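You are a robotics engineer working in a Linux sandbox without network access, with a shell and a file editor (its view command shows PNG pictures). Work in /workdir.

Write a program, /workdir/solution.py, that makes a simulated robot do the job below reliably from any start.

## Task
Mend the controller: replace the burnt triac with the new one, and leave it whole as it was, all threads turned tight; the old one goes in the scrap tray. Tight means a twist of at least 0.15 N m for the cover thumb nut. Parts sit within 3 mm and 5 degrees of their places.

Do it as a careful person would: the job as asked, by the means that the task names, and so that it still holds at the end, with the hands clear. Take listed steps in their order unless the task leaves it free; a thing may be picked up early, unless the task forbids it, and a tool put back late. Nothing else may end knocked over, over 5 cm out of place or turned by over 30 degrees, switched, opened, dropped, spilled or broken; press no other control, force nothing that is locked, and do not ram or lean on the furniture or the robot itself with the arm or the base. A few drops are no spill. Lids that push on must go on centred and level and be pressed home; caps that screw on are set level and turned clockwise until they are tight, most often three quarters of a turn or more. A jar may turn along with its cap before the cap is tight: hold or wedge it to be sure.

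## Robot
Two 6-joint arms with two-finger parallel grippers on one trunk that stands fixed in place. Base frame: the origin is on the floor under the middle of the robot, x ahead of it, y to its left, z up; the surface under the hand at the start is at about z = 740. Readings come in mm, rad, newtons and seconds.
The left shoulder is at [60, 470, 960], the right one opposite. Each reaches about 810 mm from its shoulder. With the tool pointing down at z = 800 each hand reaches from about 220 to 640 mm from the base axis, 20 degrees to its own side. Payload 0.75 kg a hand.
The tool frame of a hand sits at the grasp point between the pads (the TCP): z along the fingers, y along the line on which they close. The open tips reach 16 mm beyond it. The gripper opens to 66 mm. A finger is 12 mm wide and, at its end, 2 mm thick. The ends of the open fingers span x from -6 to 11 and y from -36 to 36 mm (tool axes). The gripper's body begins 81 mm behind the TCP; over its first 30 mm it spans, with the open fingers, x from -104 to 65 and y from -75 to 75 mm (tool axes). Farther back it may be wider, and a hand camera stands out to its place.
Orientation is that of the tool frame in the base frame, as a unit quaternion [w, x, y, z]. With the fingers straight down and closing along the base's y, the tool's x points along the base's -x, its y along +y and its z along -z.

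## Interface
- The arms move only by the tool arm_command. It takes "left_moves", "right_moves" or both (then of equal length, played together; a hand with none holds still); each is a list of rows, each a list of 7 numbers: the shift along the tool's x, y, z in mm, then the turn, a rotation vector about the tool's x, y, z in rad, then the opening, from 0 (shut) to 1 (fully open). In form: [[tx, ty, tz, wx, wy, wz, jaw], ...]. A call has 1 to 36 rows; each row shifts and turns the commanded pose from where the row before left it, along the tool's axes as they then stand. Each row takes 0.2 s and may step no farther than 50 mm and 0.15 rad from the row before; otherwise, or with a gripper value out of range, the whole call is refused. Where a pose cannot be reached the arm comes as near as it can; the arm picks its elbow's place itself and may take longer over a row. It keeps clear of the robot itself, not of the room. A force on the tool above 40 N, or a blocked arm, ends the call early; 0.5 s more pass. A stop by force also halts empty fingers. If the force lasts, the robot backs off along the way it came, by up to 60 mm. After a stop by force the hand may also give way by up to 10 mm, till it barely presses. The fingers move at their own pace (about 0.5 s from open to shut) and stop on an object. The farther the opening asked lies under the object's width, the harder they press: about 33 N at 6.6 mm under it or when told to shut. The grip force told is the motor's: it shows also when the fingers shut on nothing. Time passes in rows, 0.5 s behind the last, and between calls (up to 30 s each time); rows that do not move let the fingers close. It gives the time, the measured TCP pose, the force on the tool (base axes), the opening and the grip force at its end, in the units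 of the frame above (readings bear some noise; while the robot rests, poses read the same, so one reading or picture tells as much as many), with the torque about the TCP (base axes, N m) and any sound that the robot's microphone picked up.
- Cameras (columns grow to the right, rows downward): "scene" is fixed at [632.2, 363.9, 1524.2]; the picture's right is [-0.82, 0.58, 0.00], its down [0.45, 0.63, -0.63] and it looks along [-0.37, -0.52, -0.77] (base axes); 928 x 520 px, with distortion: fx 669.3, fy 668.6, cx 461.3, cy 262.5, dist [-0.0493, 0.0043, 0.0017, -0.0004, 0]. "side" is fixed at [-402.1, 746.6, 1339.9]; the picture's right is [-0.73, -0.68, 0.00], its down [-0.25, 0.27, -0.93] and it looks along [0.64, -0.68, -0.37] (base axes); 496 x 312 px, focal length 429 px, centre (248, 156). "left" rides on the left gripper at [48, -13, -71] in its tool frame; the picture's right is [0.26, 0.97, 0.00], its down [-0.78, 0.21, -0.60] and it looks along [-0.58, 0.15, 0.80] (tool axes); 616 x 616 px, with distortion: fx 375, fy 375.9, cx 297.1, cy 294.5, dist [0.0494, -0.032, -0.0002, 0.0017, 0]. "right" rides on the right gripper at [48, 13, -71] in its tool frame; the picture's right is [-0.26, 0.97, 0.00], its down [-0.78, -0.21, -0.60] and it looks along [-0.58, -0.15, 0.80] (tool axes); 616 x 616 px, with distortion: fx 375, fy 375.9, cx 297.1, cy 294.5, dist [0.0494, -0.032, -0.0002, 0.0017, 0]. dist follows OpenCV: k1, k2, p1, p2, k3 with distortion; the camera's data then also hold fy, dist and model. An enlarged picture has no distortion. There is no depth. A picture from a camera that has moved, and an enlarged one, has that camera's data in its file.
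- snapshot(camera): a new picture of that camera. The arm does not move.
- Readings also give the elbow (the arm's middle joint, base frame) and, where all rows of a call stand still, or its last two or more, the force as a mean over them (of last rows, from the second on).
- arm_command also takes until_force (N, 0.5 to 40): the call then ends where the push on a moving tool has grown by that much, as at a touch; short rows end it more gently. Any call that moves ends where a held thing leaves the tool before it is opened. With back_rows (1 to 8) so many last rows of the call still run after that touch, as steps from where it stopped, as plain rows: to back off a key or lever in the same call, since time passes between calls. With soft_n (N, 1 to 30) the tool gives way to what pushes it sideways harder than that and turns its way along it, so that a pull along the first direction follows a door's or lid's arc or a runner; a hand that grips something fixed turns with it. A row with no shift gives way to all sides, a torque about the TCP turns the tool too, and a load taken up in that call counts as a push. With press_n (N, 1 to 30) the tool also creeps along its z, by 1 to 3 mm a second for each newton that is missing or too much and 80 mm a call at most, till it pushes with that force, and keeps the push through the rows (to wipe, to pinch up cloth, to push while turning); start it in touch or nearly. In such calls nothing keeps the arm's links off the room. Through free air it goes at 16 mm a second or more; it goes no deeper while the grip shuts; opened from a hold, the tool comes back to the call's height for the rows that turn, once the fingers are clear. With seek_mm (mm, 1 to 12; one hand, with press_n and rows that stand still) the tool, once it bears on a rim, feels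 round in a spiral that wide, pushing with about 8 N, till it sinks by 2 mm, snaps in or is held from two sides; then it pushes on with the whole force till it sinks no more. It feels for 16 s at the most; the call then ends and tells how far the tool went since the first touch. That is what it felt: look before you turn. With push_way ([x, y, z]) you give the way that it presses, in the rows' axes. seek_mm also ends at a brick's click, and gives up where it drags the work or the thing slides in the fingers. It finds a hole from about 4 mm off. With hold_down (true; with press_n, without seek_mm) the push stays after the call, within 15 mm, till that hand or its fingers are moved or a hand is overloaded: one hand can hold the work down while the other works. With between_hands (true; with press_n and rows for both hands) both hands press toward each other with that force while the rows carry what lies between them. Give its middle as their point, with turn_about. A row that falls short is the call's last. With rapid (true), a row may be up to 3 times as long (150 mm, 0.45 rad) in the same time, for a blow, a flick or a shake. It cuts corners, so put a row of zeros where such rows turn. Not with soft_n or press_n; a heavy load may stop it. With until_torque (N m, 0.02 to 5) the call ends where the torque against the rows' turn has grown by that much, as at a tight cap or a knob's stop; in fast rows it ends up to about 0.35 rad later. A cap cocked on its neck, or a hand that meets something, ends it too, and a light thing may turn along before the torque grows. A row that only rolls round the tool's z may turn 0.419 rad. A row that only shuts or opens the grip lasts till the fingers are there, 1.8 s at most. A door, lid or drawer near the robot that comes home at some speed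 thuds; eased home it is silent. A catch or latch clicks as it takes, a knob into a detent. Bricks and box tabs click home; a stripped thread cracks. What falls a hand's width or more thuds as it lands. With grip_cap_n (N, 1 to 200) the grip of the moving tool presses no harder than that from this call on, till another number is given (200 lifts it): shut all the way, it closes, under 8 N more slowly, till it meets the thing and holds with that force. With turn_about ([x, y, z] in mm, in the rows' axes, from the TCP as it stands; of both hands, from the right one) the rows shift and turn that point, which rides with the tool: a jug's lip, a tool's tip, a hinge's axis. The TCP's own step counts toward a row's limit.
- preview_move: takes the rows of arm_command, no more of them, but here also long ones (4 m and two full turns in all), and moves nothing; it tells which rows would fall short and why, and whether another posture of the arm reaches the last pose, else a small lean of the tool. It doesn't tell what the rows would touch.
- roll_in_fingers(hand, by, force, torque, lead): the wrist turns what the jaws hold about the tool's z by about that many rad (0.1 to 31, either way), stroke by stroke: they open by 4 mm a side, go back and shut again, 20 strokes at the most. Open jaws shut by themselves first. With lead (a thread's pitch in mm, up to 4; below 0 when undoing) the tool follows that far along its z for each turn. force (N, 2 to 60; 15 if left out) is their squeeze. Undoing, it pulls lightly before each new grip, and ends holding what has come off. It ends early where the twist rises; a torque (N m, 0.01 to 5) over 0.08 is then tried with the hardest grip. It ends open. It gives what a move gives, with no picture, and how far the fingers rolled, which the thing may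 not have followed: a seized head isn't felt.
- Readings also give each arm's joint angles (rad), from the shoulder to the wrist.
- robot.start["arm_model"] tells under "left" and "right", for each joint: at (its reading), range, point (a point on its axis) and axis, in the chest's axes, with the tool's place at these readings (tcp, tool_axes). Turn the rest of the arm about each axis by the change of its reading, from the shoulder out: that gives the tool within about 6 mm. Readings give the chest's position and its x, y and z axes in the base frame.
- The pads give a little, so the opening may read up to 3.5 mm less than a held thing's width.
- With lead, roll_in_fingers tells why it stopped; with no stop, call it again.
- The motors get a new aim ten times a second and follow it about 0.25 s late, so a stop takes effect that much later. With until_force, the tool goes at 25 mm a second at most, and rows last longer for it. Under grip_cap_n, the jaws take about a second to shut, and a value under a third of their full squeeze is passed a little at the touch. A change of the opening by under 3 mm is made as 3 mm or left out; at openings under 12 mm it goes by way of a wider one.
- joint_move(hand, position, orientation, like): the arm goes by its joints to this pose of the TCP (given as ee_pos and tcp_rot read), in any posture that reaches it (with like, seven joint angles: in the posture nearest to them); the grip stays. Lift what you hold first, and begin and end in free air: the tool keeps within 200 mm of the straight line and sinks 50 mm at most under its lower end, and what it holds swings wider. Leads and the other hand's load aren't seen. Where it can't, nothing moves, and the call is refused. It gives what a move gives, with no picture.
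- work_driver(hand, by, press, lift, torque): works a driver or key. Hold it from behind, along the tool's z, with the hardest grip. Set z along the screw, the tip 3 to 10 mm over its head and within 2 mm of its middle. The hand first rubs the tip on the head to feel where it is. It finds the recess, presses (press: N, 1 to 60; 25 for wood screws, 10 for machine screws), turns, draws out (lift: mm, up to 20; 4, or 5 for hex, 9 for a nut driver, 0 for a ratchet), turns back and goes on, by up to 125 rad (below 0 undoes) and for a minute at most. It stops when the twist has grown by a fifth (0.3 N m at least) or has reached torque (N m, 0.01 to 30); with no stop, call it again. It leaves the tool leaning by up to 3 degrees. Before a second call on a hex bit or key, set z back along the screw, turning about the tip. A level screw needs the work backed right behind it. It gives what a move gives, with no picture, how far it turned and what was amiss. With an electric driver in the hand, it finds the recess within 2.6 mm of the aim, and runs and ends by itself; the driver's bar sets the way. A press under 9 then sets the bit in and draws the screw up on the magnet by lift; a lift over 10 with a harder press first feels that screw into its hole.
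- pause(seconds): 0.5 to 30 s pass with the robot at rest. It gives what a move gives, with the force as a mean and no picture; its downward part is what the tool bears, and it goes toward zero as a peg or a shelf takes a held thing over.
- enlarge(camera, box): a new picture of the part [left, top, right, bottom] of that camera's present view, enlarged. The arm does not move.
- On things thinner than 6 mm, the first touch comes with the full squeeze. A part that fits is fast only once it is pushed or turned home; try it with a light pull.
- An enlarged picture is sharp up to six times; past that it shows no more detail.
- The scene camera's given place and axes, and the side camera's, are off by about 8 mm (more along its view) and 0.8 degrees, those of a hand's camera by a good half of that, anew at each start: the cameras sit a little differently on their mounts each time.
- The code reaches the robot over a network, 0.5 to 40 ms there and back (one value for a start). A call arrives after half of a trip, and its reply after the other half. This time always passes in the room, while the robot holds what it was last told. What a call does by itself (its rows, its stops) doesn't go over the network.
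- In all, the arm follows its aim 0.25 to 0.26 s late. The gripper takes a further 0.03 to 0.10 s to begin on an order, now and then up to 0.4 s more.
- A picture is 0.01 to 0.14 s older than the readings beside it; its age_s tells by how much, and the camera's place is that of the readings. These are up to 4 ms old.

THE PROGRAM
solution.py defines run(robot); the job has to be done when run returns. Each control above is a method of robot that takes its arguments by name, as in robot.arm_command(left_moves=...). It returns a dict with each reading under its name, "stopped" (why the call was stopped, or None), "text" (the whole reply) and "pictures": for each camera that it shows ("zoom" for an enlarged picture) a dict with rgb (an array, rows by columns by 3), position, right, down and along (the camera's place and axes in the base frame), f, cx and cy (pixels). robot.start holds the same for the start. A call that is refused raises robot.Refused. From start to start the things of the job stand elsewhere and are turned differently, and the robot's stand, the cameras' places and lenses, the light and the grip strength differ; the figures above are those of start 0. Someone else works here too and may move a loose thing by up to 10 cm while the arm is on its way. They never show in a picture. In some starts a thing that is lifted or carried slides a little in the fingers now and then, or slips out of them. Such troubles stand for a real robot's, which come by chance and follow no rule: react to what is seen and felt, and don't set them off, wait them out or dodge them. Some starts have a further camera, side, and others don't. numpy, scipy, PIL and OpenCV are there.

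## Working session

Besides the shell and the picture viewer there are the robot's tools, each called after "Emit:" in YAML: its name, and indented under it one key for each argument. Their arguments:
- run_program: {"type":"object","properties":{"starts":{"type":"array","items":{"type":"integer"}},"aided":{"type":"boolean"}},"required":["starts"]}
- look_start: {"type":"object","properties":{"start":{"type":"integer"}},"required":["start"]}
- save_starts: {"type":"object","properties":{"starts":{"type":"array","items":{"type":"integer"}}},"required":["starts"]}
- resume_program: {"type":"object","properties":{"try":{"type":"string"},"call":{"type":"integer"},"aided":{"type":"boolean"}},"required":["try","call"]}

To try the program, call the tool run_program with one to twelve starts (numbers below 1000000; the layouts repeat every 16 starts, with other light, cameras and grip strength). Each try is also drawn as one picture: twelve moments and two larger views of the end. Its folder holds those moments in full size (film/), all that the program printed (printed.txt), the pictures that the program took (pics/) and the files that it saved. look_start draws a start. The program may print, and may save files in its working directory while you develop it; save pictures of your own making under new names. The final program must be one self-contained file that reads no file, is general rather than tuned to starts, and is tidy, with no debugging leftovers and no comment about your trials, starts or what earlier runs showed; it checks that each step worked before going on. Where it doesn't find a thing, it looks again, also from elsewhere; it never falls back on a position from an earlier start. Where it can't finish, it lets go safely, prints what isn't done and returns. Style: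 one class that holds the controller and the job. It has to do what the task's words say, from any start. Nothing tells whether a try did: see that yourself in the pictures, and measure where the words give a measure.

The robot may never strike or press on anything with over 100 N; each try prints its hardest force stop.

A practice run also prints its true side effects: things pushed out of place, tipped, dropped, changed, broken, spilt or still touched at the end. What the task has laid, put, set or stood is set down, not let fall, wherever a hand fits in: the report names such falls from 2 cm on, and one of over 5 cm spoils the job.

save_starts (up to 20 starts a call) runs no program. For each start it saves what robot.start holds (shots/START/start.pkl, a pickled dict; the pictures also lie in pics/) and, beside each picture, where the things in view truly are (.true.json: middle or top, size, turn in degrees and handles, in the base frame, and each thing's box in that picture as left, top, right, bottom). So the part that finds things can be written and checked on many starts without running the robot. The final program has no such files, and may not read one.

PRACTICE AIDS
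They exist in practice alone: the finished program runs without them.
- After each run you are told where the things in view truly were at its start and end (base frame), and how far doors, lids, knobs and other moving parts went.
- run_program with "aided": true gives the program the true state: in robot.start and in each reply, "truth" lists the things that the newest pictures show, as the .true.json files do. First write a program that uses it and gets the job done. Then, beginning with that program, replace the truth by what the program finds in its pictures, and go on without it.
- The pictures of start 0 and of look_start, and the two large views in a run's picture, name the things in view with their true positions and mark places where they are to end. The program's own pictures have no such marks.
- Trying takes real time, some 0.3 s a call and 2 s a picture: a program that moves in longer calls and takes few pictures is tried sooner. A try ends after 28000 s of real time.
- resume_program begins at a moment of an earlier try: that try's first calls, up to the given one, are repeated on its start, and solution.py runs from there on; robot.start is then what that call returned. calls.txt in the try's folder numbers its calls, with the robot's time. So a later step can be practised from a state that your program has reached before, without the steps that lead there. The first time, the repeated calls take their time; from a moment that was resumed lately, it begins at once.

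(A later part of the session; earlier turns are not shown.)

Emit:
run_program:
  starts: [1,4,6,10,14,15,16,18,19,21,23,28]
  aided: true

```text
start 1: the program ran to its end; ended at 865 s after 654 calls; force stops 0; side effects: none; picture: runs/033_start1/film.png
truly, at the start (base frame, mm): cream cover middle [494.0, -97.0, 790.0], turned -90.0 degrees; triac middle [372.0, 55.0, 759.0], turned 121.0 degrees; cover thumb nut middle [494.0, -31.0, 801.0], turned -90.0 degrees; cover thumb nut middle [494.0, -163.0, 801.0], turned -90.0 degrees; black controller knob middle [494.0, -123.0, 807.0], turned -90.0 degrees; scrap tray top [454.0, 115.0, 755.0], turned 86.0 degrees; scrap tray middle [454.0, 115.0, 760.0], turned 86.0 degrees; green project board middle [449.0, -97.0, 751.0], turned -90.0 degrees; controller housing middle [494.0, -97.0, 781.0], turned -90.0 degrees
truly, at the end (base frame, mm): cream cover middle [490.0, -98.0, 790.0], turned -89.0 degrees; triac middle [489.0, -68.0, 772.0], turned -90.0 degrees; cover thumb nut middle [488.0, -32.0, 801.0], turned -90.0 degrees; cover thumb nut middle [490.0, -164.0, 801.0], turned -67.0 degrees; black controller knob middle [489.0, -124.0, 807.0], turned -70.0 degrees; burnt triac middle [454.0, 113.0, 766.0], turned -86.0 degrees; scrap tray top [454.0, 115.0, 755.0], turned 86.0 degrees; scrap tray middle [454.0, 115.0, 760.0], turned 86.0 degrees; green project board middle [450.0, -96.0, 751.0], turned -90.0 degrees; controller housing middle [489.0, -98.0, 781.0], turned -89.0 degrees
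[654] ALL DONE

start 4: the program ran to its end; ended at 868 s after 668 calls; force stops 0; side effects: none; picture: runs/033_start4/film.png
truly, at the start (base frame, mm): cream cover middle [444.0, -97.0, 790.0], turned -90.0 degrees; triac middle [333.0, 64.0, 759.0], turned 139.0 degrees; cover thumb nut middle [444.0, -31.0, 801.0], turned -90.0 degrees; cover thumb nut middle [444.0, -163.0, 801.0], turned -90.0 degrees; black controller knob middle [444.0, -123.0, 807.0], turned -90.0 degrees; scrap tray top [493.0, 51.0, 755.0], turned -171.0 degrees; scrap tray middle [493.0, 51.0, 760.0], turned -171.0 degrees; controller housing middle [444.0, -97.0, 781.0], turned -90.0 degrees; green project board middle [399.0, -97.0, 751.0], turned -90.0 degrees; controller leaflet middle [705.0, -77.0, 873.0], turned -87.0 degrees
truly, at the end (base frame, mm): cream cover middle [441.0, -103.0, 790.0], turned -90.0 degrees; triac middle [440.0, -74.0, 772.0], turned -90.0 degrees; cover thumb nut middle [440.0, -38.0, 801.0], turned -68.0 degrees; cover thumb nut middle [441.0, -170.0, 801.0], turned -70.0 degrees; black controller knob middle [441.0, -130.0, 807.0], turned -71.0 degrees; burnt triac middle [492.0, 50.0, 766.0], turned -91.0 degrees; scrap tray top [493.0, 52.0, 755.0], turned -171.0 degrees; controller housing middle [440.0, -104.0, 781.0], turned -90.0 degrees; green project board middle [400.0, -96.0, 751.0], turned -90.0 degrees; scrap tray middle [493.0, 52.0, 760.0], turned -171.0 degrees; blue t-shirt middle [603.0, 435.0, 786.0], its own corners (two of the hem, then the upper outer ends) [[560.0, 337.0, 742.0], [578.0, 368.0, 741.0], [642.0, 338.0, 770.0], [628.0, 339.0, 744.0]], the middle of its top edge [624.0, 493.0,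 819.0], 12% lying open; controller leaflet middle [705.0, -77.0, 873.0], turned -87.0 degrees
[610] Trouble: the controller is not where it was.
[668] ALL DONE

start 6: the program ran to its end; ended at 862 s after 664 calls; force stops 0; side effects: none; picture: runs/033_start6/film.png
truly, at the start (base frame, mm): cream cover middle [394.0, -47.0, 790.0], turned -90.0 degrees; triac middle [307.0, 161.0, 759.0], turned 17.0 degrees; cover thumb nut middle [394.0, 19.0, 801.0], turned -90.0 degrees; cover thumb nut middle [394.0, -113.0, 801.0], turned -90.0 degrees; black controller knob middle [394.0, -73.0, 807.0], turned -90.0 degrees; scrap tray top [407.0, 110.0, 755.0], turned 165.0 degrees; scrap tray middle [407.0, 110.0, 760.0], turned 165.0 degrees; controller housing middle [394.0, -47.0, 781.0], turned -90.0 degrees; green project board middle [349.0, -47.0, 751.0], turned -90.0 degrees; controller leaflet middle [594.0, -52.0, 873.0], turned -88.0 degrees; blue t-shirt middle [553.0, 484.0, 786.0], its own corners (two of the hem, then the upper outer ends) [[511.0, 386.0, 742.0], [529.0, 418.0, 741.0], [592.0, 387.0, 770.0], [579.0, 388.0, 744.0]], the middle of its top edge [574.0, 543.0, 819.0], 12% lying open
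truly, at the end (base frame, mm): cream cover middle [388.0, -54.0, 790.0], turned -89.0 degrees; triac middle [388.0, -24.0, 772.0], turned -90.0 degrees; cover thumb nut middle [388.0, 12.0, 801.0], turned -72.0 degrees; cover thumb nut middle [389.0, -120.0, 801.0], turned -74.0 degrees; black controller knob middle [389.0, -80.0, 807.0], turned -90.0 degrees; burnt triac middle [407.0, 110.0, 766.0], turned -90.0 degrees; scrap tray top [407.0, 110.0, 755.0], turned 165.0 degrees; scrap tray middle [407.0, 110.0, 760.0], turned 165.0 degrees; controller housing middle [389.0, -54.0, 781.0], turned -89.0 degrees; green project board middle [350.0, -47.0, 751.0], turned -90.0 degrees; controller leaflet middle [594.0, -52.0, 873.0], turned -88.0 degrees; blue t-shirt middle [553.0, 484.0, 786.0], its own corners (two of the hem, then the upper outer ends) [[511.0, 386.0, 742.0], [529.0, 418.0, 741.0], [592.0, 387.0, 770.0], [579.0, 388.0, 744.0]], the middle of its top edge [574.0, 543.0, 819.0], 12% lying open
[406] Trouble: the right nut sits askew in the fingers.
[664] ALL DONE

start 10: the program ran to its end; ended at 875 s after 666 calls; force stops 0; side effects: none; picture: runs/033_start10/film.png
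truly, at the start (base frame, mm): cream cover middle [444.0, -97.0, 790.0], turned -90.0 degrees; triac middle [354.0, 81.0, 759.0], turned 124.0 degrees; cover thumb nut middle [444.0, -31.0, 801.0], turned -90.0 degrees; cover thumb nut middle [444.0, -163.0, 801.0], turned -90.0 degrees; black controller knob middle [444.0, -123.0, 807.0], turned -90.0 degrees; scrap tray top [449.0, 108.0, 755.0], turned -90.0 degrees; controller housing middle [444.0, -97.0, 781.0], turned -90.0 degrees; scrap tray middle [449.0, 108.0, 760.0], turned -90.0 degrees; green project board middle [399.0, -97.0, 751.0], turned -90.0 degrees; controller leaflet middle [711.0, -108.0, 873.0], turned -84.0 degrees
truly, at the end (base frame, mm): cream cover middle [441.0, -102.0, 790.0], turned -90.0 degrees; triac middle [440.0, -72.0, 772.0], turned -90.0 degrees; cover thumb nut middle [440.0, -36.0, 801.0], turned -95.0 degrees; cover thumb nut middle [440.0, -168.0, 801.0], turned -137.0 degrees; black controller knob middle [440.0, -128.0, 807.0], turned -90.0 degrees; burnt triac middle [450.0, 109.0, 766.0], turned -89.0 degrees; scrap tray top [449.0, 108.0, 755.0], turned -90.0 degrees; scrap tray middle [449.0, 108.0, 760.0], turned -90.0 degrees; controller housing middle [440.0, -102.0, 781.0], turned -90.0 degrees; green project board middle [400.0, -97.0, 751.0], turned -90.0 degrees; blue t-shirt middle [603.0, 435.0, 786.0], its own corners (two of the hem, then the upper outer ends) [[560.0, 337.0, 742.0], [578.0, 368.0, 741.0], [642.0, 338.0, 770.0], [628.0, 339.0, 744.0]], the middle of its top edge [624.0, 493.0, 819.0], 12% lying open; controller leaflet middle [711.0, -108.0, 873.0], turned -84.0 degrees
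[301] Trouble: the new triac is not where it was.
[367] Trouble: the cover has slipped out of the fingers.
[420] Trouble: the right nut has slipped out of the fingers.
[666] ALL DONE

start 14: the program ran to its end; ended at 851 s after 667 calls; force stops 0; side effects: none; picture: runs/033_start14/film.png
truly, at the start (base frame, mm): cream cover middle [444.0, -97.0, 790.0], turned -90.0 degrees; triac middle [301.0, 50.0, 759.0], turned 62.0 degrees; cover thumb nut middle [444.0, -31.0, 801.0], turned -90.0 degrees; cover thumb nut middle [444.0, -163.0, 801.0], turned -90.0 degrees; black controller knob middle [444.0, -123.0, 807.0], turned -90.0 degrees; scrap tray top [404.0, 120.0, 755.0], turned -109.0 degrees; scrap tray middle [404.0, 120.0, 760.0], turned -109.0 degrees; controller housing middle [444.0, -97.0, 781.0], turned -90.0 degrees; green project board middle [399.0, -97.0, 751.0], turned -90.0 degrees; controller leaflet middle [642.0, -105.0, 873.0], turned -92.0 degrees
truly, at the end (base frame, mm): cream cover middle [441.0, -101.0, 790.0], turned -90.0 degrees; triac middle [442.0, -72.0, 772.0], turned -90.0 degrees; cover thumb nut middle [442.0, -36.0, 801.0], turned -70.0 degrees; cover thumb nut middle [442.0, -168.0, 801.0], turned -72.0 degrees; black controller knob middle [442.0, -128.0, 807.0], turned -113.0 degrees; burnt triac middle [404.0, 118.0, 766.0], turned -91.0 degrees; scrap tray top [404.0, 120.0, 755.0], turned -109.0 degrees; scrap tray middle [404.0, 120.0, 760.0], turned -109.0 degrees; controller housing middle [442.0, -102.0, 781.0], turned -90.0 degrees; green project board middle [399.0, -96.0, 751.0], turned -90.0 degrees; controller leaflet middle [642.0, -105.0, 873.0], turned -92.0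 degrees; blue t-shirt middle [603.0, 434.0, 786.0], its own corners (two of the hem, then the upper outer ends) [[561.0, 336.0, 742.0], [579.0, 368.0, 741.0], [642.0, 337.0, 770.0], [629.0, 338.0, 744.0]], the middle of its top edge [624.0, 493.0, 819.0], 12% lying open
[667] ALL DONE

start 15: the program ran to its end; ended at 897 s after 720 calls; force stops 0; side effects: none; picture: runs/033_start15/film.png
truly, at the start (base frame, mm): cream cover middle [444.0, -97.0, 790.0], turned -90.0 degrees; triac middle [368.0, 115.0, 759.0], turned -41.0 degrees; cover thumb nut middle [444.0, -31.0, 801.0], turned -90.0 degrees; cover thumb nut middle [444.0, -163.0, 801.0], turned -90.0 degrees; black controller knob middle [444.0, -123.0, 807.0], turned -90.0 degrees; scrap tray top [449.0, 108.0, 755.0], turned -90.0 degrees; scrap tray middle [449.0, 108.0, 760.0], turned -90.0 degrees; controller housing middle [444.0, -97.0, 781.0], turned -90.0 degrees; green project board middle [399.0, -97.0, 751.0], turned -90.0 degrees; controller leaflet middle [685.0, -108.0, 873.0], turned -88.0 degrees; blue t-shirt middle [603.0, 434.0, 786.0], its own corners (two of the hem, then the upper outer ends) [[561.0, 336.0, 742.0], [579.0, 368.0, 741.0], [642.0, 337.0, 770.0], [629.0, 338.0, 744.0]], the middle of its top edge [624.0, 493.0, 819.0], 12% lying open
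truly, at the end (base frame, mm): cream cover middle [440.0, -101.0, 790.0], turned -89.0 degrees; triac middle [440.0, -72.0, 772.0], turned -89.0 degrees; cover thumb nut middle [439.0, -36.0, 801.0], turned -118.0 degrees; cover thumb nut middle [441.0, -168.0, 801.0], turned -80.0 degrees; black controller knob middle [441.0, -128.0, 807.0], turned -89.0 degrees; burnt triac middle [447.0, 109.0, 766.0], turned -106.0 degrees; scrap tray top [449.0, 108.0, 755.0], turned -90.0 degrees; scrap tray middle [449.0, 108.0, 760.0], turned -90.0 degrees; controller housing middle [440.0, -102.0, 781.0], turned -89.0 degrees; green project board middle [400.0, -96.0, 751.0], turned -90.0 degrees; blue t-shirt middle [603.0, 434.0, 786.0], its own corners (two of the hem, then the upper outer ends) [[561.0, 336.0, 742.0], [579.0, 368.0, 741.0], [642.0, 337.0, 770.0], [629.0, 338.0, 744.0]], the middle of its top edge [624.0, 493.0, 819.0], 12% lying open; controller leaflet middle [685.0, -108.0, 873.0], turned -88.0 degrees
[205] Trouble: the left nut is not between the fingers.
[216] Trouble: the controller is not where it was.
[720] ALL DONE

start 16: the program ran to its end; ended at 854 s after 654 calls; force stops 0; side effects: none; picture: runs/033_start16/film.png
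truly, at the start (base frame, mm): cream cover middle [444.0, -97.0, 790.0], turned -90.0 degrees; triac middle [312.0, 59.0, 759.0], turned 140.0 degrees; cover thumb nut middle [444.0, -31.0, 801.0], turned -90.0 degrees; cover thumb nut middle [444.0, -163.0, 801.0], turned -90.0 degrees; black controller knob middle [444.0, -123.0, 807.0], turned -90.0 degrees; scrap tray top [412.0, 108.0, 755.0], turned -8.0 degrees; scrap tray middle [412.0, 108.0, 760.0], turned -8.0 degrees; controller housing middle [444.0, -97.0, 781.0], turned -90.0 degrees; green project board middle [399.0, -97.0, 751.0], turned -90.0 degrees; controller leaflet middle [648.0, -118.0, 873.0], turned -90.0 degrees
truly, at the end (base frame, mm): cream cover middle [439.0, -99.0, 790.0], turned -89.0 degrees; triac middle [438.0, -69.0, 772.0], turned -89.0 degrees; cover thumb nut middle [437.0, -33.0, 801.0], turned -72.0 degrees; cover thumb nut middle [439.0, -165.0, 801.0], turned -68.0 degrees; black controller knob middle [438.0, -125.0, 807.0], turned -88.0 degrees; burnt triac middle [413.0, 109.0, 766.0], turned -91.0 degrees; scrap tray top [412.0, 108.0, 755.0], turned -8.0 degrees; scrap tray middle [412.0, 108.0, 760.0], turned -8.0 degrees; controller housing middle [438.0, -99.0, 781.0], turned -89.0 degrees; green project board middle [400.0, -96.0, 751.0], turned -90.0 degrees; controller leaflet middle [648.0, -118.0, 873.0], turned -90.0 degrees; blue t-shirt middle [603.0, 434.0, 786.0], its own corners (two of the hem, then the upper outer ends) [[561.0, 336.0, 742.0], [579.0, 368.0, 741.0], [642.0, 337.0, 770.0], [629.0, 338.0, 744.0]], the middle of its top edge [624.0, 493.0, 819.0], 12% lying open
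[654] ALL DONE

start 18: the program ran to its end; ended at 836 s after 662 calls; force stops 0; side effects: none; picture: runs/033_start18/film.png
truly, at the start (base frame, mm): cream cover middle [444.0, -47.0, 790.0], turned -90.0 degrees; triac middle [292.0, 87.0, 759.0], turned -49.0 degrees; cover thumb nut middle [444.0, 19.0, 801.0], turned -90.0 degrees; cover thumb nut middle [444.0, -113.0, 801.0], turned -90.0 degrees; black controller knob middle [444.0, -73.0, 807.0], turned -90.0 degrees; scrap tray top [449.0, 158.0, 755.0], turned -90.0 degrees; scrap tray middle [449.0, 158.0, 760.0], turned -90.0 degrees; controller housing middle [444.0, -47.0, 781.0], turned -90.0 degrees; green project board middle [399.0, -47.0, 751.0], turned -90.0 degrees; controller leaflet middle [705.0, -39.0, 873.0], turned -81.0 degrees
truly, at the end (base frame, mm): cream cover middle [443.0, -52.0, 790.0], turned -90.0 degrees; triac middle [443.0, -22.0, 772.0], turned -89.0 degrees; cover thumb nut middle [442.0, 14.0, 801.0], turned -62.0 degrees; cover thumb nut middle [444.0, -118.0, 801.0], turned -59.0 degrees; black controller knob middle [443.0, -78.0, 807.0], turned -113.0 degrees; burnt triac middle [450.0, 157.0, 766.0], turned -83.0 degrees; scrap tray top [449.0, 158.0, 755.0], turned -90.0 degrees; scrap tray middle [449.0, 158.0, 760.0], turned -90.0 degrees; controller housing middle [443.0, -52.0, 781.0], turned -89.0 degrees; green project board middle [400.0, -47.0, 751.0], turned -90.0 degrees; blue t-shirt middle [603.0, 485.0, 786.0], its own corners (two of the hem, then the upper outer ends) [[560.0, 387.0, 742.0], [578.0, 418.0, 741.0], [642.0, 388.0, 770.0], [628.0, 389.0, 744.0]], the middle of its top edge [624.0, 543.0, 819.0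], 12% lying open
[638] Trouble: the controller has not come along.
[662] ALL DONE

start 19: the program ran to its end; ended at 843 s after 648 calls; force stops 0; side effects: none; picture: runs/033_start19/film.png
truly, at the start (base frame, mm): cream cover middle [444.0, -97.0, 790.0], turned -90.0 degrees; triac middle [303.0, 65.0, 759.0], turned 28.0 degrees; cover thumb nut middle [444.0, -31.0, 801.0], turned -90.0 degrees; cover thumb nut middle [444.0, -163.0, 801.0], turned -90.0 degrees; black controller knob middle [444.0, -123.0, 807.0], turned -90.0 degrees; scrap tray top [449.0, 108.0, 755.0], turned -90.0 degrees; scrap tray middle [449.0, 108.0, 760.0], turned -90.0 degrees; controller housing middle [444.0, -97.0, 781.0], turned -90.0 degrees; green project board middle [399.0, -97.0, 751.0], turned -90.0 degrees
truly, at the end (base frame, mm): cream cover middle [443.0, -99.0, 790.0], turned -90.0 degrees; triac middle [442.0, -69.0, 772.0], turned -90.0 degrees; cover thumb nut middle [441.0, -33.0, 801.0], turned -70.0 degrees; cover thumb nut middle [442.0, -165.0, 801.0], turned -67.0 degrees; black controller knob middle [442.0, -125.0, 807.0], turned -111.0 degrees; burnt triac middle [449.0, 110.0, 766.0], turned -90.0 degrees; scrap tray top [449.0, 108.0, 755.0], turned -90.0 degrees; scrap tray middle [449.0, 108.0, 760.0], turned -90.0 degrees; controller housing middle [442.0, -99.0, 781.0], turned -90.0 degrees; green project board middle [400.0, -96.0, 751.0], turned -90.0 degrees; blue t-shirt middle [603.0, 434.0, 786.0], its own corners (two of the hem, then the upper outer ends) [[561.0, 336.0, 742.0], [579.0, 368.0, 741.0], [642.0, 337.0, 770.0], [629.0, 338.0, 744.0]], the middle of its top edge [624.0, 493.0, 819.0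], 12% lying open; controller leaflet middle [697.0, -98.0, 873.0], turned -95.0 degrees
[648] ALL DONE

start 21: the program ran to its end; ended at 132 s after 109 calls; force stops 0; side effects: none; picture: runs/033_start21/film.png
truly, at the start (base frame, mm): cream cover middle [444.0, -47.0, 790.0], turned -90.0 degrees; triac middle [336.0, 100.0, 759.0], turned -79.0 degrees; cover thumb nut middle [444.0, 19.0, 801.0], turned -90.0 degrees; cover thumb nut middle [444.0, -113.0, 801.0], turned -90.0 degrees; black controller knob middle [444.0, -73.0, 807.0], turned -90.0 degrees; scrap tray top [427.0, 127.0, 755.0], turned -170.0 degrees; scrap tray middle [427.0, 127.0, 760.0], turned -170.0 degrees; controller housing middle [444.0, -47.0, 781.0], turned -90.0 degrees; green project board middle [399.0, -47.0, 751.0], turned -90.0 degrees
truly, at the end (base frame, mm): cream cover middle [444.0, -47.0, 790.0], turned -90.0 degrees; triac middle [336.0, 100.0, 759.0], turned -79.0 degrees; cover thumb nut middle [444.0, 19.0, 801.0], turned -90.0 degrees; cover thumb nut middle [444.0, -113.0, 801.0], turned -90.0 degrees; black controller knob middle [444.0, -73.0, 807.0], turned -90.0 degrees; scrap tray top [427.0, 127.0, 755.0], turned -170.0 degrees; green project board middle [399.0, -47.0, 751.0], turned -90.0 degrees; controller housing middle [444.0, -47.0, 781.0], turned -90.0 degrees; scrap tray middle [427.0, 127.0, 760.0], turned -170.0 degrees; controller leaflet middle [735.0, -54.0, 873.0], turned -78.0 degrees
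[14] Trouble: the mat is not round the controller.
[28] Trouble: the mat is not round the controller.
[42] Trouble: the mat is not round the controller.
[56] Trouble: the mat is not round the controller.
[103] Trouble: the left hand was stopped: stopped in row 5 (left hand): the arm was blocked; the commanded pose is now the measured one.
[103] Trouble: it found no way there; nothing moved.
[103] Trouble: it found no way there; nothing moved.
[103] Trouble: it found no way there; nothing moved.
[103] Trouble: it found no way there; nothing moved.
[103] Trouble: it found no way there; nothing moved.
[104] NOT DONE find the new triac and the tray

start 23: the program ran to its end; ended at 722 s after 612 calls; force stops 5, the hardest at 50 N; side effects: mend box was pushed out of place; mend cover is still touched; mend nut1 is still touched; picture: runs/033_start23/film.png
truly, at the start (base frame, mm): cream cover middle [444.0, -47.0, 790.0], turned -90.0 degrees; triac middle [292.0, 121.0, 759.0], turned -110.0 degrees; cover thumb nut middle [444.0, 19.0, 801.0], turned -90.0 degrees; cover thumb nut middle [444.0, -113.0, 801.0], turned -90.0 degrees; black controller knob middle [444.0, -73.0, 807.0], turned -90.0 degrees; scrap tray top [478.0, 117.0, 755.0], turned 125.0 degrees; controller housing middle [444.0, -47.0, 781.0], turned -90.0 degrees; green project board middle [399.0, -47.0, 751.0], turned -90.0 degrees; scrap tray middle [478.0, 117.0, 760.0], turned 125.0 degrees; controller leaflet middle [668.0, -35.0, 873.0], turned -92.0 degrees
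truly, at the end (base frame, mm): cream cover middle [390.0, -241.0, 790.0], turned -92.0 degrees; triac middle [390.0, -212.0, 772.0], turned -92.0 degrees; cover thumb nut middle [529.0, 73.0, 752.0], turned 100.0 degrees; cover thumb nut middle [387.0, -308.0, 801.0], turned -73.0 degrees; black controller knob middle [324.0, -207.0, 760.0], turned -91.0 degrees; burnt triac middle [478.0, 117.0, 766.0], turned -92.0 degrees; scrap tray top [478.0, 117.0, 755.0], turned 125.0 degrees; controller housing middle [389.0, -242.0, 781.0], turned -92.0 degrees; green project board middle [400.0, -46.0, 751.0], turned -90.0 degrees; scrap tray middle [478.0, 117.0, 760.0], turned 125.0 degrees; controller leaflet middle [668.0, -35.0, 873.0], turned -92.0 degrees; blue t-shirt middle [603.0, 484.0, 786.0], its own corners (two of the hem, then the upper outer ends) [[561.0, 386.0, 742.0], [579.0, 418.0, 741.0], [642.0, 387.0, 770.0], [629.0, 388.0, 744.0]], the middle of its top edge [624.0, 543.0, 819.0], 12% lying open
[547] Trouble: the left nut sits askew in the fingers.
[551] Trouble: the left nut has slipped out of the fingers.
[596] Trouble: the right hand was stopped: stopped in row 2 (right hand): the force on the tool passed its limit at 44 N (the readings are from after the stop); the commanded pose is now the measured one.
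[601] Trouble: the right hand was stopped: stopped in row 2 (right hand): the force on the tool passed its limit at 48 N (the readings are from after the stop); the commanded pose is now the measured one.
[606] Trouble: the right hand was stopped: stopped in row 2 (right hand): the force on the tool passed its limit at 47 N (the readings are from after the stop); the commanded pose is now the measured one.
[611] Trouble: the right hand was stopped: stopped in row 2 (right hand): the force on the tool passed its limit at 48 N (the readings are from after the stop); the commanded pose is now the measured one.
[612] NOT DONE screw the left nut on

start 28: the program ran to its end; ended at 819 s after 626 calls; force stops 0; side effects: none; picture: runs/033_start28/film.png
truly, at the start (base frame, mm): cream cover middle [444.0, -47.0, 790.0], turned -90.0 degrees; triac middle [304.0, 71.0, 759.0], turned -17.0 degrees; cover thumb nut middle [444.0, 19.0, 801.0], turned -90.0 degrees; cover thumb nut middle [444.0, -113.0, 801.0], turned -90.0 degrees; black controller knob middle [444.0, -73.0, 807.0], turned -90.0 degrees; scrap tray top [429.0, 139.0, 755.0], turned -85.0 degrees; controller housing middle [444.0, -47.0, 781.0], turned -90.0 degrees; green project board middle [399.0, -47.0, 751.0], turned -90.0 degrees; scrap tray middle [429.0, 139.0, 760.0], turned -85.0 degrees
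truly, at the end (base frame, mm): cream cover middle [440.0, -48.0, 790.0], turned -89.0 degrees; triac middle [439.0, -19.0, 772.0], turned -89.0 degrees; cover thumb nut middle [438.0, 17.0, 801.0], turned -100.0 degrees; cover thumb nut middle [441.0, -115.0, 801.0], turned -57.0 degrees; black controller knob middle [440.0, -75.0, 807.0], turned -89.0 degrees; burnt triac middle [431.0, 136.0, 766.0], turned -90.0 degrees; scrap tray top [430.0, 139.0, 755.0], turned -85.0 degrees; scrap tray middle [430.0, 139.0, 760.0], turned -85.0 degrees; controller housing middle [440.0, -49.0, 781.0], turned -89.0 degrees; green project board middle [400.0, -46.0, 751.0], turned -90.0 degrees
[626] ALL DONE
```

```bash
cd /workdir; ls; wc -l src/*; ls runs | tail -15; cat build.py
```

```text
a1.py
a10.py
a11.py
a12.py
a13.py
a14.py
a15.py
a16.py
a17.py
a18.py
a19.py
a2.py
a20.py
a21.py
a22.py
a23.py
a24.py
a25.py
a26.py
a27.py
a28.py
a29.py
a3.py
a30.py
a4.py
a5.py
a6.py
a7.py
a8.py
a9.py
ba.py
build.py
dev.py
e1.py
e10.py
e11.py
e12.py
e13.py
e14.py
e15.py
e16.py
e17.py
e18.py
e19.py
e2.py
e20.py
e21.py
e22.py
e3.py
e4.py
e5.py
e6.py
e7.py
e8.py
e9.py
ed.py
full.py
kin.py
lib0.py
mont.py
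pics
pv.py
runs
shots
solution.py
src
src_old1
src_old2
src_old3
start0
view
vis0.py
vis1.py
  193 src/arm.py
   65 src/devtail.py
   73 src/geo.py
    9 src/head.py
  384 src/job.py
  287 src/shapes.py
  463 src/steps.py
  218 src/view.py
  250 src/work.py
 1942 total
032_start7
032_start8
032_start9
033_start1
033_start10
033_start14
033_start15
033_start16
033_start18
033_start19
033_start21
033_start23
033_start28
033_start4
033_start6
import sys,base64,pickle
# build.py script.py [checkpoint.pkl]
s=''.join(open(f'src/{f}.py').read() for f in('head','geo','view','shapes','arm','job','work','steps','devtail'))
if len(sys.argv)>2:
    b=open(sys.argv[2],'rb').read();s+='BLOB = %r\n'%base64.b64encode(b);print('resume at call',pickle.loads(b)[0])
open('solution.py','w').write(s+open(sys.argv[1]).read())
```

```bash
cd /workdir; cat src/head.py src/geo.py src/view.py
```

```text
"""Replace the burnt triac of the controller and put the controller together again."""
from types import SimpleNamespace

import cv2
import numpy as np
from scipy.optimize import least_squares
from scipy.spatial.transform import Rotation


# ---------------------------------------------------------------- geometry

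UP = np.array([0.0, 0.0, 1.0])


def rot(vec):
    """Rotation matrix of a rotation vector."""
    return cv2.Rodrigues(np.asarray(vec, float))[0]


def rotvec(R):
    return Rotation.from_matrix(R).as_rotvec()


def pose(p=(0, 0, 0), R=np.eye(3)):
    T = np.eye(4)
    T[:3, :3], T[:3, 3] = R, p
    return T


def twist(x):
    """Pose from a shift and a rotation vector."""
    return pose(x[:3], rot(x[3:6]))


def inverse(T):
    return pose(-T[:3, :3].T @ T[:3, 3], T[:3, :3].T)


def apply(T, points):
    return np.asarray(points, float) @ T[:3, :3].T + T[:3, 3]


def unit(v):
    v = np.asarray(v, float)
    return v / (np.linalg.norm(v, axis=-1, keepdims=True) + 1e-12)


def wrap(angle, period=2 * np.pi):
    return (angle + period / 2) % period - period / 2


def flat(p, yaw=0.0):
    """Upright pose at p."""
    return pose(p, rot(UP * yaw))


def raised(T, height):
    return pose(UP * height) @ T


def yaw_of(T):
    return np.arctan2(T[1, 0] - T[0, 1], T[0, 0] + T[1, 1])


def tilt_of(T):
    return np.arccos(np.clip(T[2, 2], -1, 1))


def minimise(residuals, x, rounds=6):
    """Least squares by Gauss-Newton steps: the parameters and their residuals."""
    x = np.array(x, float)
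    for _ in range(rounds):
        r = residuals(x)
        J = np.array([(residuals(x + step) - r) / 1e-5 for step in np.eye(len(x)) * 1e-5]).T
        x = x - np.linalg.lstsq(J, r, rcond=None)[0]
    return x, residuals(x)


def square_up(T):
    return pose(T[:3, 3], Rotation.from_matrix(T[:3, :3]).as_matrix())


# ---------------------------------------------------------------- pictures

def make_view(picture):
    """One picture with its lens. Pixel centres lie on whole numbers."""
    rgb = np.ascontiguousarray(picture['rgb'])
    image = cv2.GaussianBlur(rgb.astype(np.float32), (0, 0), 0.8)
    told = square_up(pose(picture['position'], np.c_[picture['right'], picture['down'], picture['along']]))
    return SimpleNamespace(
        rgb=rgb, image=image, log=np.log(image + 10), size=np.array(rgb.shape[1::-1]),
        f=np.array([picture['f'], picture.get('fy', picture['f'])], float),
        c=np.array([picture['cx'], picture['cy']], float) - 0.5,
        dist=np.array(picture.get('dist', np.zeros(5)), float),
        told=told, pose=told, hidden=np.zeros(rgb.shape[:2], np.uint8), slopes={})


def project(view, points):
    """Pixels of points given in the camera's frame."""
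    z = np.maximum(points[..., 2], 1.0)
    x, y = points[..., 0] / z, points[..., 1] / z
    r = np.minimum(x * x + y * y, 2.0)
    k1, k2, p1, p2, k3 = view.dist
    g = 1 + r * (k1 + r * (k2 + r * k3))
    return np.stack([x * g + 2 * p1 * x * y + p2 * (r + 2 * x * x),
                     y * g + p1 * (r + 2 * y * y) + 2 * p2 * x * y], -1) * view.f + view.c


def pixels(view, points):
    """Pixels of points given in the base frame."""
    return project(view, apply(inverse(view.pose), points))


def rays(view, uv):
    K = np.array([[view.f[0], 0, view.c[0]], [0, view.f[1], view.c[1]], [0, 0, 1]])
    xy = cv2.undistortPoints(np.array(uv, float).reshape(-1, 1, 2), K, view.dist).reshape(-1, 2)
    return np.c_[xy, np.ones(len(xy))]


def on_level(view, uv, z):
    """Where the rays of these pixels meet the height z."""
    d, o = rays(view, uv) @ view.pose[:3, :3].T, view.pose[:3, 3]
    return o + d * ((z - o[2]) / np.minimum(d[:, 2], -1e-3))[:, None]


def in_sight(view, uv, margin=3):
    inside = ((uv >= margin) & (uv < view.size - margin)).all(-1)
    q = np.clip(np.round(uv), 0, view.size - 1).astype(int)
    return inside & (view.hidden[q[..., 1], q[..., 0]] == 0)


def hull_mask(view, points, grow=0):
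    """Mask of the convex hull of points given in the camera's frame."""
    mask = np.zeros_like(view.hidden)
    hull = cv2.convexHull(np.clip(np.round(project(view, points)), -20000, 20000).astype(np.int32))
    cv2.fillConvexPoly(mask, hull, 1)
    if grow:
        cv2.polylines(mask, [hull], True, 1, 2 * grow)
    return mask


def slope(view, tone):
    """Smoothed gradient of a mix of the logarithmic colour channels."""
    key = tuple(tone)
    if key not in view.slopes:
        mix = cv2.GaussianBlur(view.log @ np.array(tone, np.float32), (0, 0), 1.6)
        view.slopes[key] = np.stack([cv2.Sobel(mix, -1, 1, 0), cv2.Sobel(mix, -1, 0, 1)], -1) / 8
    return view.slopes[key]


def likeness(first, points, second, others):
    """How well the detail of one picture at some points (base frame) agrees with that of another, -1 to 1."""
    places = pixels(first, points), pixels(second, others)
    seen = in_sight(first, places[0]) & in_sight(second, places[1])
    samples = []
    for view, uv in zip((first, second), places):
        grey = view.log.mean(2)
        u, v = np.round(uv[seen]).astype(int).T
        samples.append((cv2.GaussianBlur(grey, (0, 0), 2) - cv2.GaussianBlur(grey, (0, 0), 6))[v, u])
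    return unit(samples[0]) @ unit(samples[1])


# An outline is an array with a row for each edge point: its place, the edge's
# direction, a direction into the surface that the edge bounds, and the tone:
# the mix of colour channels that is higher on that surface than beside it.
BRIGHT = (0.33, 0.34, 0.33)
DARK = (-0.33, -0.34, -0.33)
YELLOW = (0.7, 0.3, -1.0)
BLUE = (-0.5, -0.5, 1.0)
GREEN = (-1.0, 1.0, 0.0)
RED = (1.0, -1.0, 0.0)
ANY = (0.0, 0.0, 0.0)


def edge_rows(places, along, inward, tone):
    places = np.asarray(places, float)
    return np.hstack([places] + [np.broadcast_to(v, places.shape) for v in (unit(along), unit(inward), tone)])


def line(a, b, inner, tone, step=2.0, trim=1.0):
    """Straight edge from a to b; inner is any point of the surface that it bounds."""
    a, b = np.array(a, float), np.array(b, float)
    length = np.linalg.norm(b - a)
    along = (b - a) / length
    inward = np.array(inner, float) - a
    steps = np.linspace(trim, length - trim, max(2, int(length / step)))
    return edge_rows(a + steps[:, None] * along, along, inward - along * (inward @ along), tone)


def polygon(corners, tone, step=2.0, trim=1.0):
    middle = np.mean(corners, axis=0)
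    return np.vstack([line(a, b, middle, tone, step, trim) for a, b in zip(corners, np.roll(corners, -1, 0))])


def circle(centre, radius, tone, count=32):
    a = np.arange(count) * 2 * np.pi / count
    out = np.c_[np.cos(a), np.sin(a), 0 * a]
    return edge_rows(centre + radius * out, np.cross(UP, out), -out, tone)


def rectangle(x, y, z):
    return np.array([[-x, -y, z], [x, -y, z], [x, y, z], [-x, y, z]], float)


def image_edges(view, rows, T):
    """Pixels and inward normals of an outline whose pose in the camera is T."""
    uv = project(view, apply(T, rows[:, :3]))
    along = unit(project(view, apply(T, rows[:, :3] + 0.1 * rows[:, 3:6])) - uv)
    inward = project(view, apply(T, rows[:, :3] + 0.1 * rows[:, 6:9])) - uv
    normal = along[:, ::-1] * [1, -1]
    return uv, normal * np.where((normal * inward).sum(1) < 0, -1, 1)[:, None]


def nearest_edges(view, uv, normal, tones, reach):
    """Search along each normal for an edge of the expected tone: offsets, and which were found."""
    s = np.arange(-reach - 1.5, reach + 1.6, 0.5)
    line_points = uv[:, None] + s[None, :, None] * normal[:, None]
    profile = 0
    for side in (-1, 0, 1):
        grid = (line_points + side * (normal[:, ::-1] * [1, -1])[:, None]).astype(np.float32)
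        profile = profile + cv2.remap(view.image, grid[..., 0], grid[..., 1], cv2.INTER_LINEAR,
                                      borderMode=cv2.BORDER_REPLICATE) / 3
    change = profile[:, 2:] - profile[:, :-2]
    strength = np.linalg.norm(change, axis=2)
    relative = change / (profile[:, 1:-1] + 10)
    toned = np.where(np.abs(tones).sum(1)[:, None] > 0, (relative * tones[:, None]).sum(2),
                     np.abs(relative).max(2))
    peak = (strength[:, 1:-1] >= strength[:, 2:]) & (strength[:, 1:-1] > strength[:, :-2])
    peak &= (toned[:, 1:-1] > 0.018) & (strength[:, 1:-1] > 1.8)
    score = peak * np.minimum(toned[:, 1:-1], 0.12) * np.exp(-(s[2:-2] / reach) ** 2)
    best, rows = score.argmax(1) + 1, np.arange(len(uv))
    a, b, c = strength[rows, best - 1], strength[rows, best], strength[rows, best + 1]
    offset = s[best + 1] + 0.25 * (a - c) / np.minimum(a - 2 * b + c, -1e-6)
    found = score.max(1) > 0
    return np.where(found, offset, 0), found


def best_shifts(view, rows, T, reach, count=2):
    """Image shifts, with scores, at which the outline best meets edges of its tones."""
    toned = np.abs(rows[:, 9:]).sum(1) > 0
    rows = rows[toned] if toned.any() else rows
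    rows = rows[::max(1, len(rows) // 110)]
    uv, normal = image_edges(view, rows, T)
    steps = np.arange(-(reach // 2), reach // 2 + 1) * 2
    u = np.round(uv[:, 0]).astype(int)[:, None, None] + steps[None, None, :]
    v = np.round(uv[:, 1]).astype(int)[:, None, None] + steps[None, :, None]
    inside = (u > 0) & (u < view.size[0]) & (v > 0) & (v < view.size[1])
    index = np.clip(v, 0, view.size[1] - 1) * view.size[0] + np.clip(u, 0, view.size[0] - 1)
    inside &= view.hidden.ravel()[index] == 0
    total = np.zeros(index.shape[1:], np.float32)
    for tone in np.unique(rows[:, 9:], axis=0):
        k = (rows[:, 9:] == tone).all(1)
        g = slope(view, tone if tone.any() else DARK).reshape(-1, 2).take(index[k], axis=0)
        nx, ny = normal[k].astype(np.float32).T[:, :, None, None]
        across, along = g[..., 0] * nx + g[..., 1] * ny, g[..., 0] * ny - g[..., 1] * nx
        across = across if tone.any() else np.abs(across)
        total += (np.clip(across - 1.5 * np.abs(along), 0, 0.05) * inside[k]).sum(0)
    peaks = np.where(total == cv2.dilate(total, np.ones((5, 5))), total, 0).ravel()
    return [(peaks[k] / (0.05 * len(rows)), np.array([steps[k % len(steps)], steps[k // len(steps)]]))
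            for k in np.argsort(-peaks)[:count]]


def fit_outlines(parts, x, prior, reaches=(6, 4, 3, 2, 2)):
    """Fit the parameters x so that outlines lie on the pictures' edges.

    parts: (view, shape, place) with shape(eye) the outline as seen from the eye, in the
    thing's own frame, and place(x) the thing's pose in that camera. prior(x): further
    residuals, in units of their spread. Gives x, and for each part the share of its
    points in sight that lie on an edge and the share of its points that are in sight.
    """
    x = np.array(x, float)
    for reach in reaches:
        matches = []
        for view, shape, place in parts:
            T = place(x)
            rows = shape(inverse(T)[:3, 3])
            uv, normal = image_edges(view, rows, T)
            offset, found = nearest_edges(view, uv, normal, rows[:, 9:], reach)
            seen = in_sight(view, uv)
            matches.append((rows[:, :3], uv + offset[:, None] * normal, normal, found & seen, seen))

        def residuals(x):
            return np.concatenate([((project(view, apply(place(x), m[0])) - m[1]) * m[2]).sum(1)
                                   for (view, _, place), m in zip(parts, matches)] + [prior(x)])

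        found = np.concatenate([m[3] for m in matches])
        r = residuals(x)
        J = np.array([(residuals(x + step) - r) / 1e-4 for step in np.eye(len(x)) * 1e-4]).T
        dx = np.zeros(len(x))
        for spread in (0.6, 0.4, 0.3, 0.25):
            left = (r + J @ dx)[:len(found)]
            w = np.r_[found / (1 + (left / (spread * reach)) ** 2) ** 2 / (0.5 * reach) ** 2,
                      np.ones(len(r) - len(found))]
            dx = -np.linalg.solve(J.T @ (J * w[:, None]) + 1e-9 * np.eye(len(x)), J.T @ (w * r))
        x = x + dx
    good = np.split(found & (np.abs(r + J @ dx)[:len(found)] < 0.45 * reaches[-1]),
                    np.cumsum([len(m[3]) for m in matches])[:-1])
    return x, [(g.sum() / max(m[4].sum(), 1), m[4].mean()) for g, m in zip(good, matches)]
```

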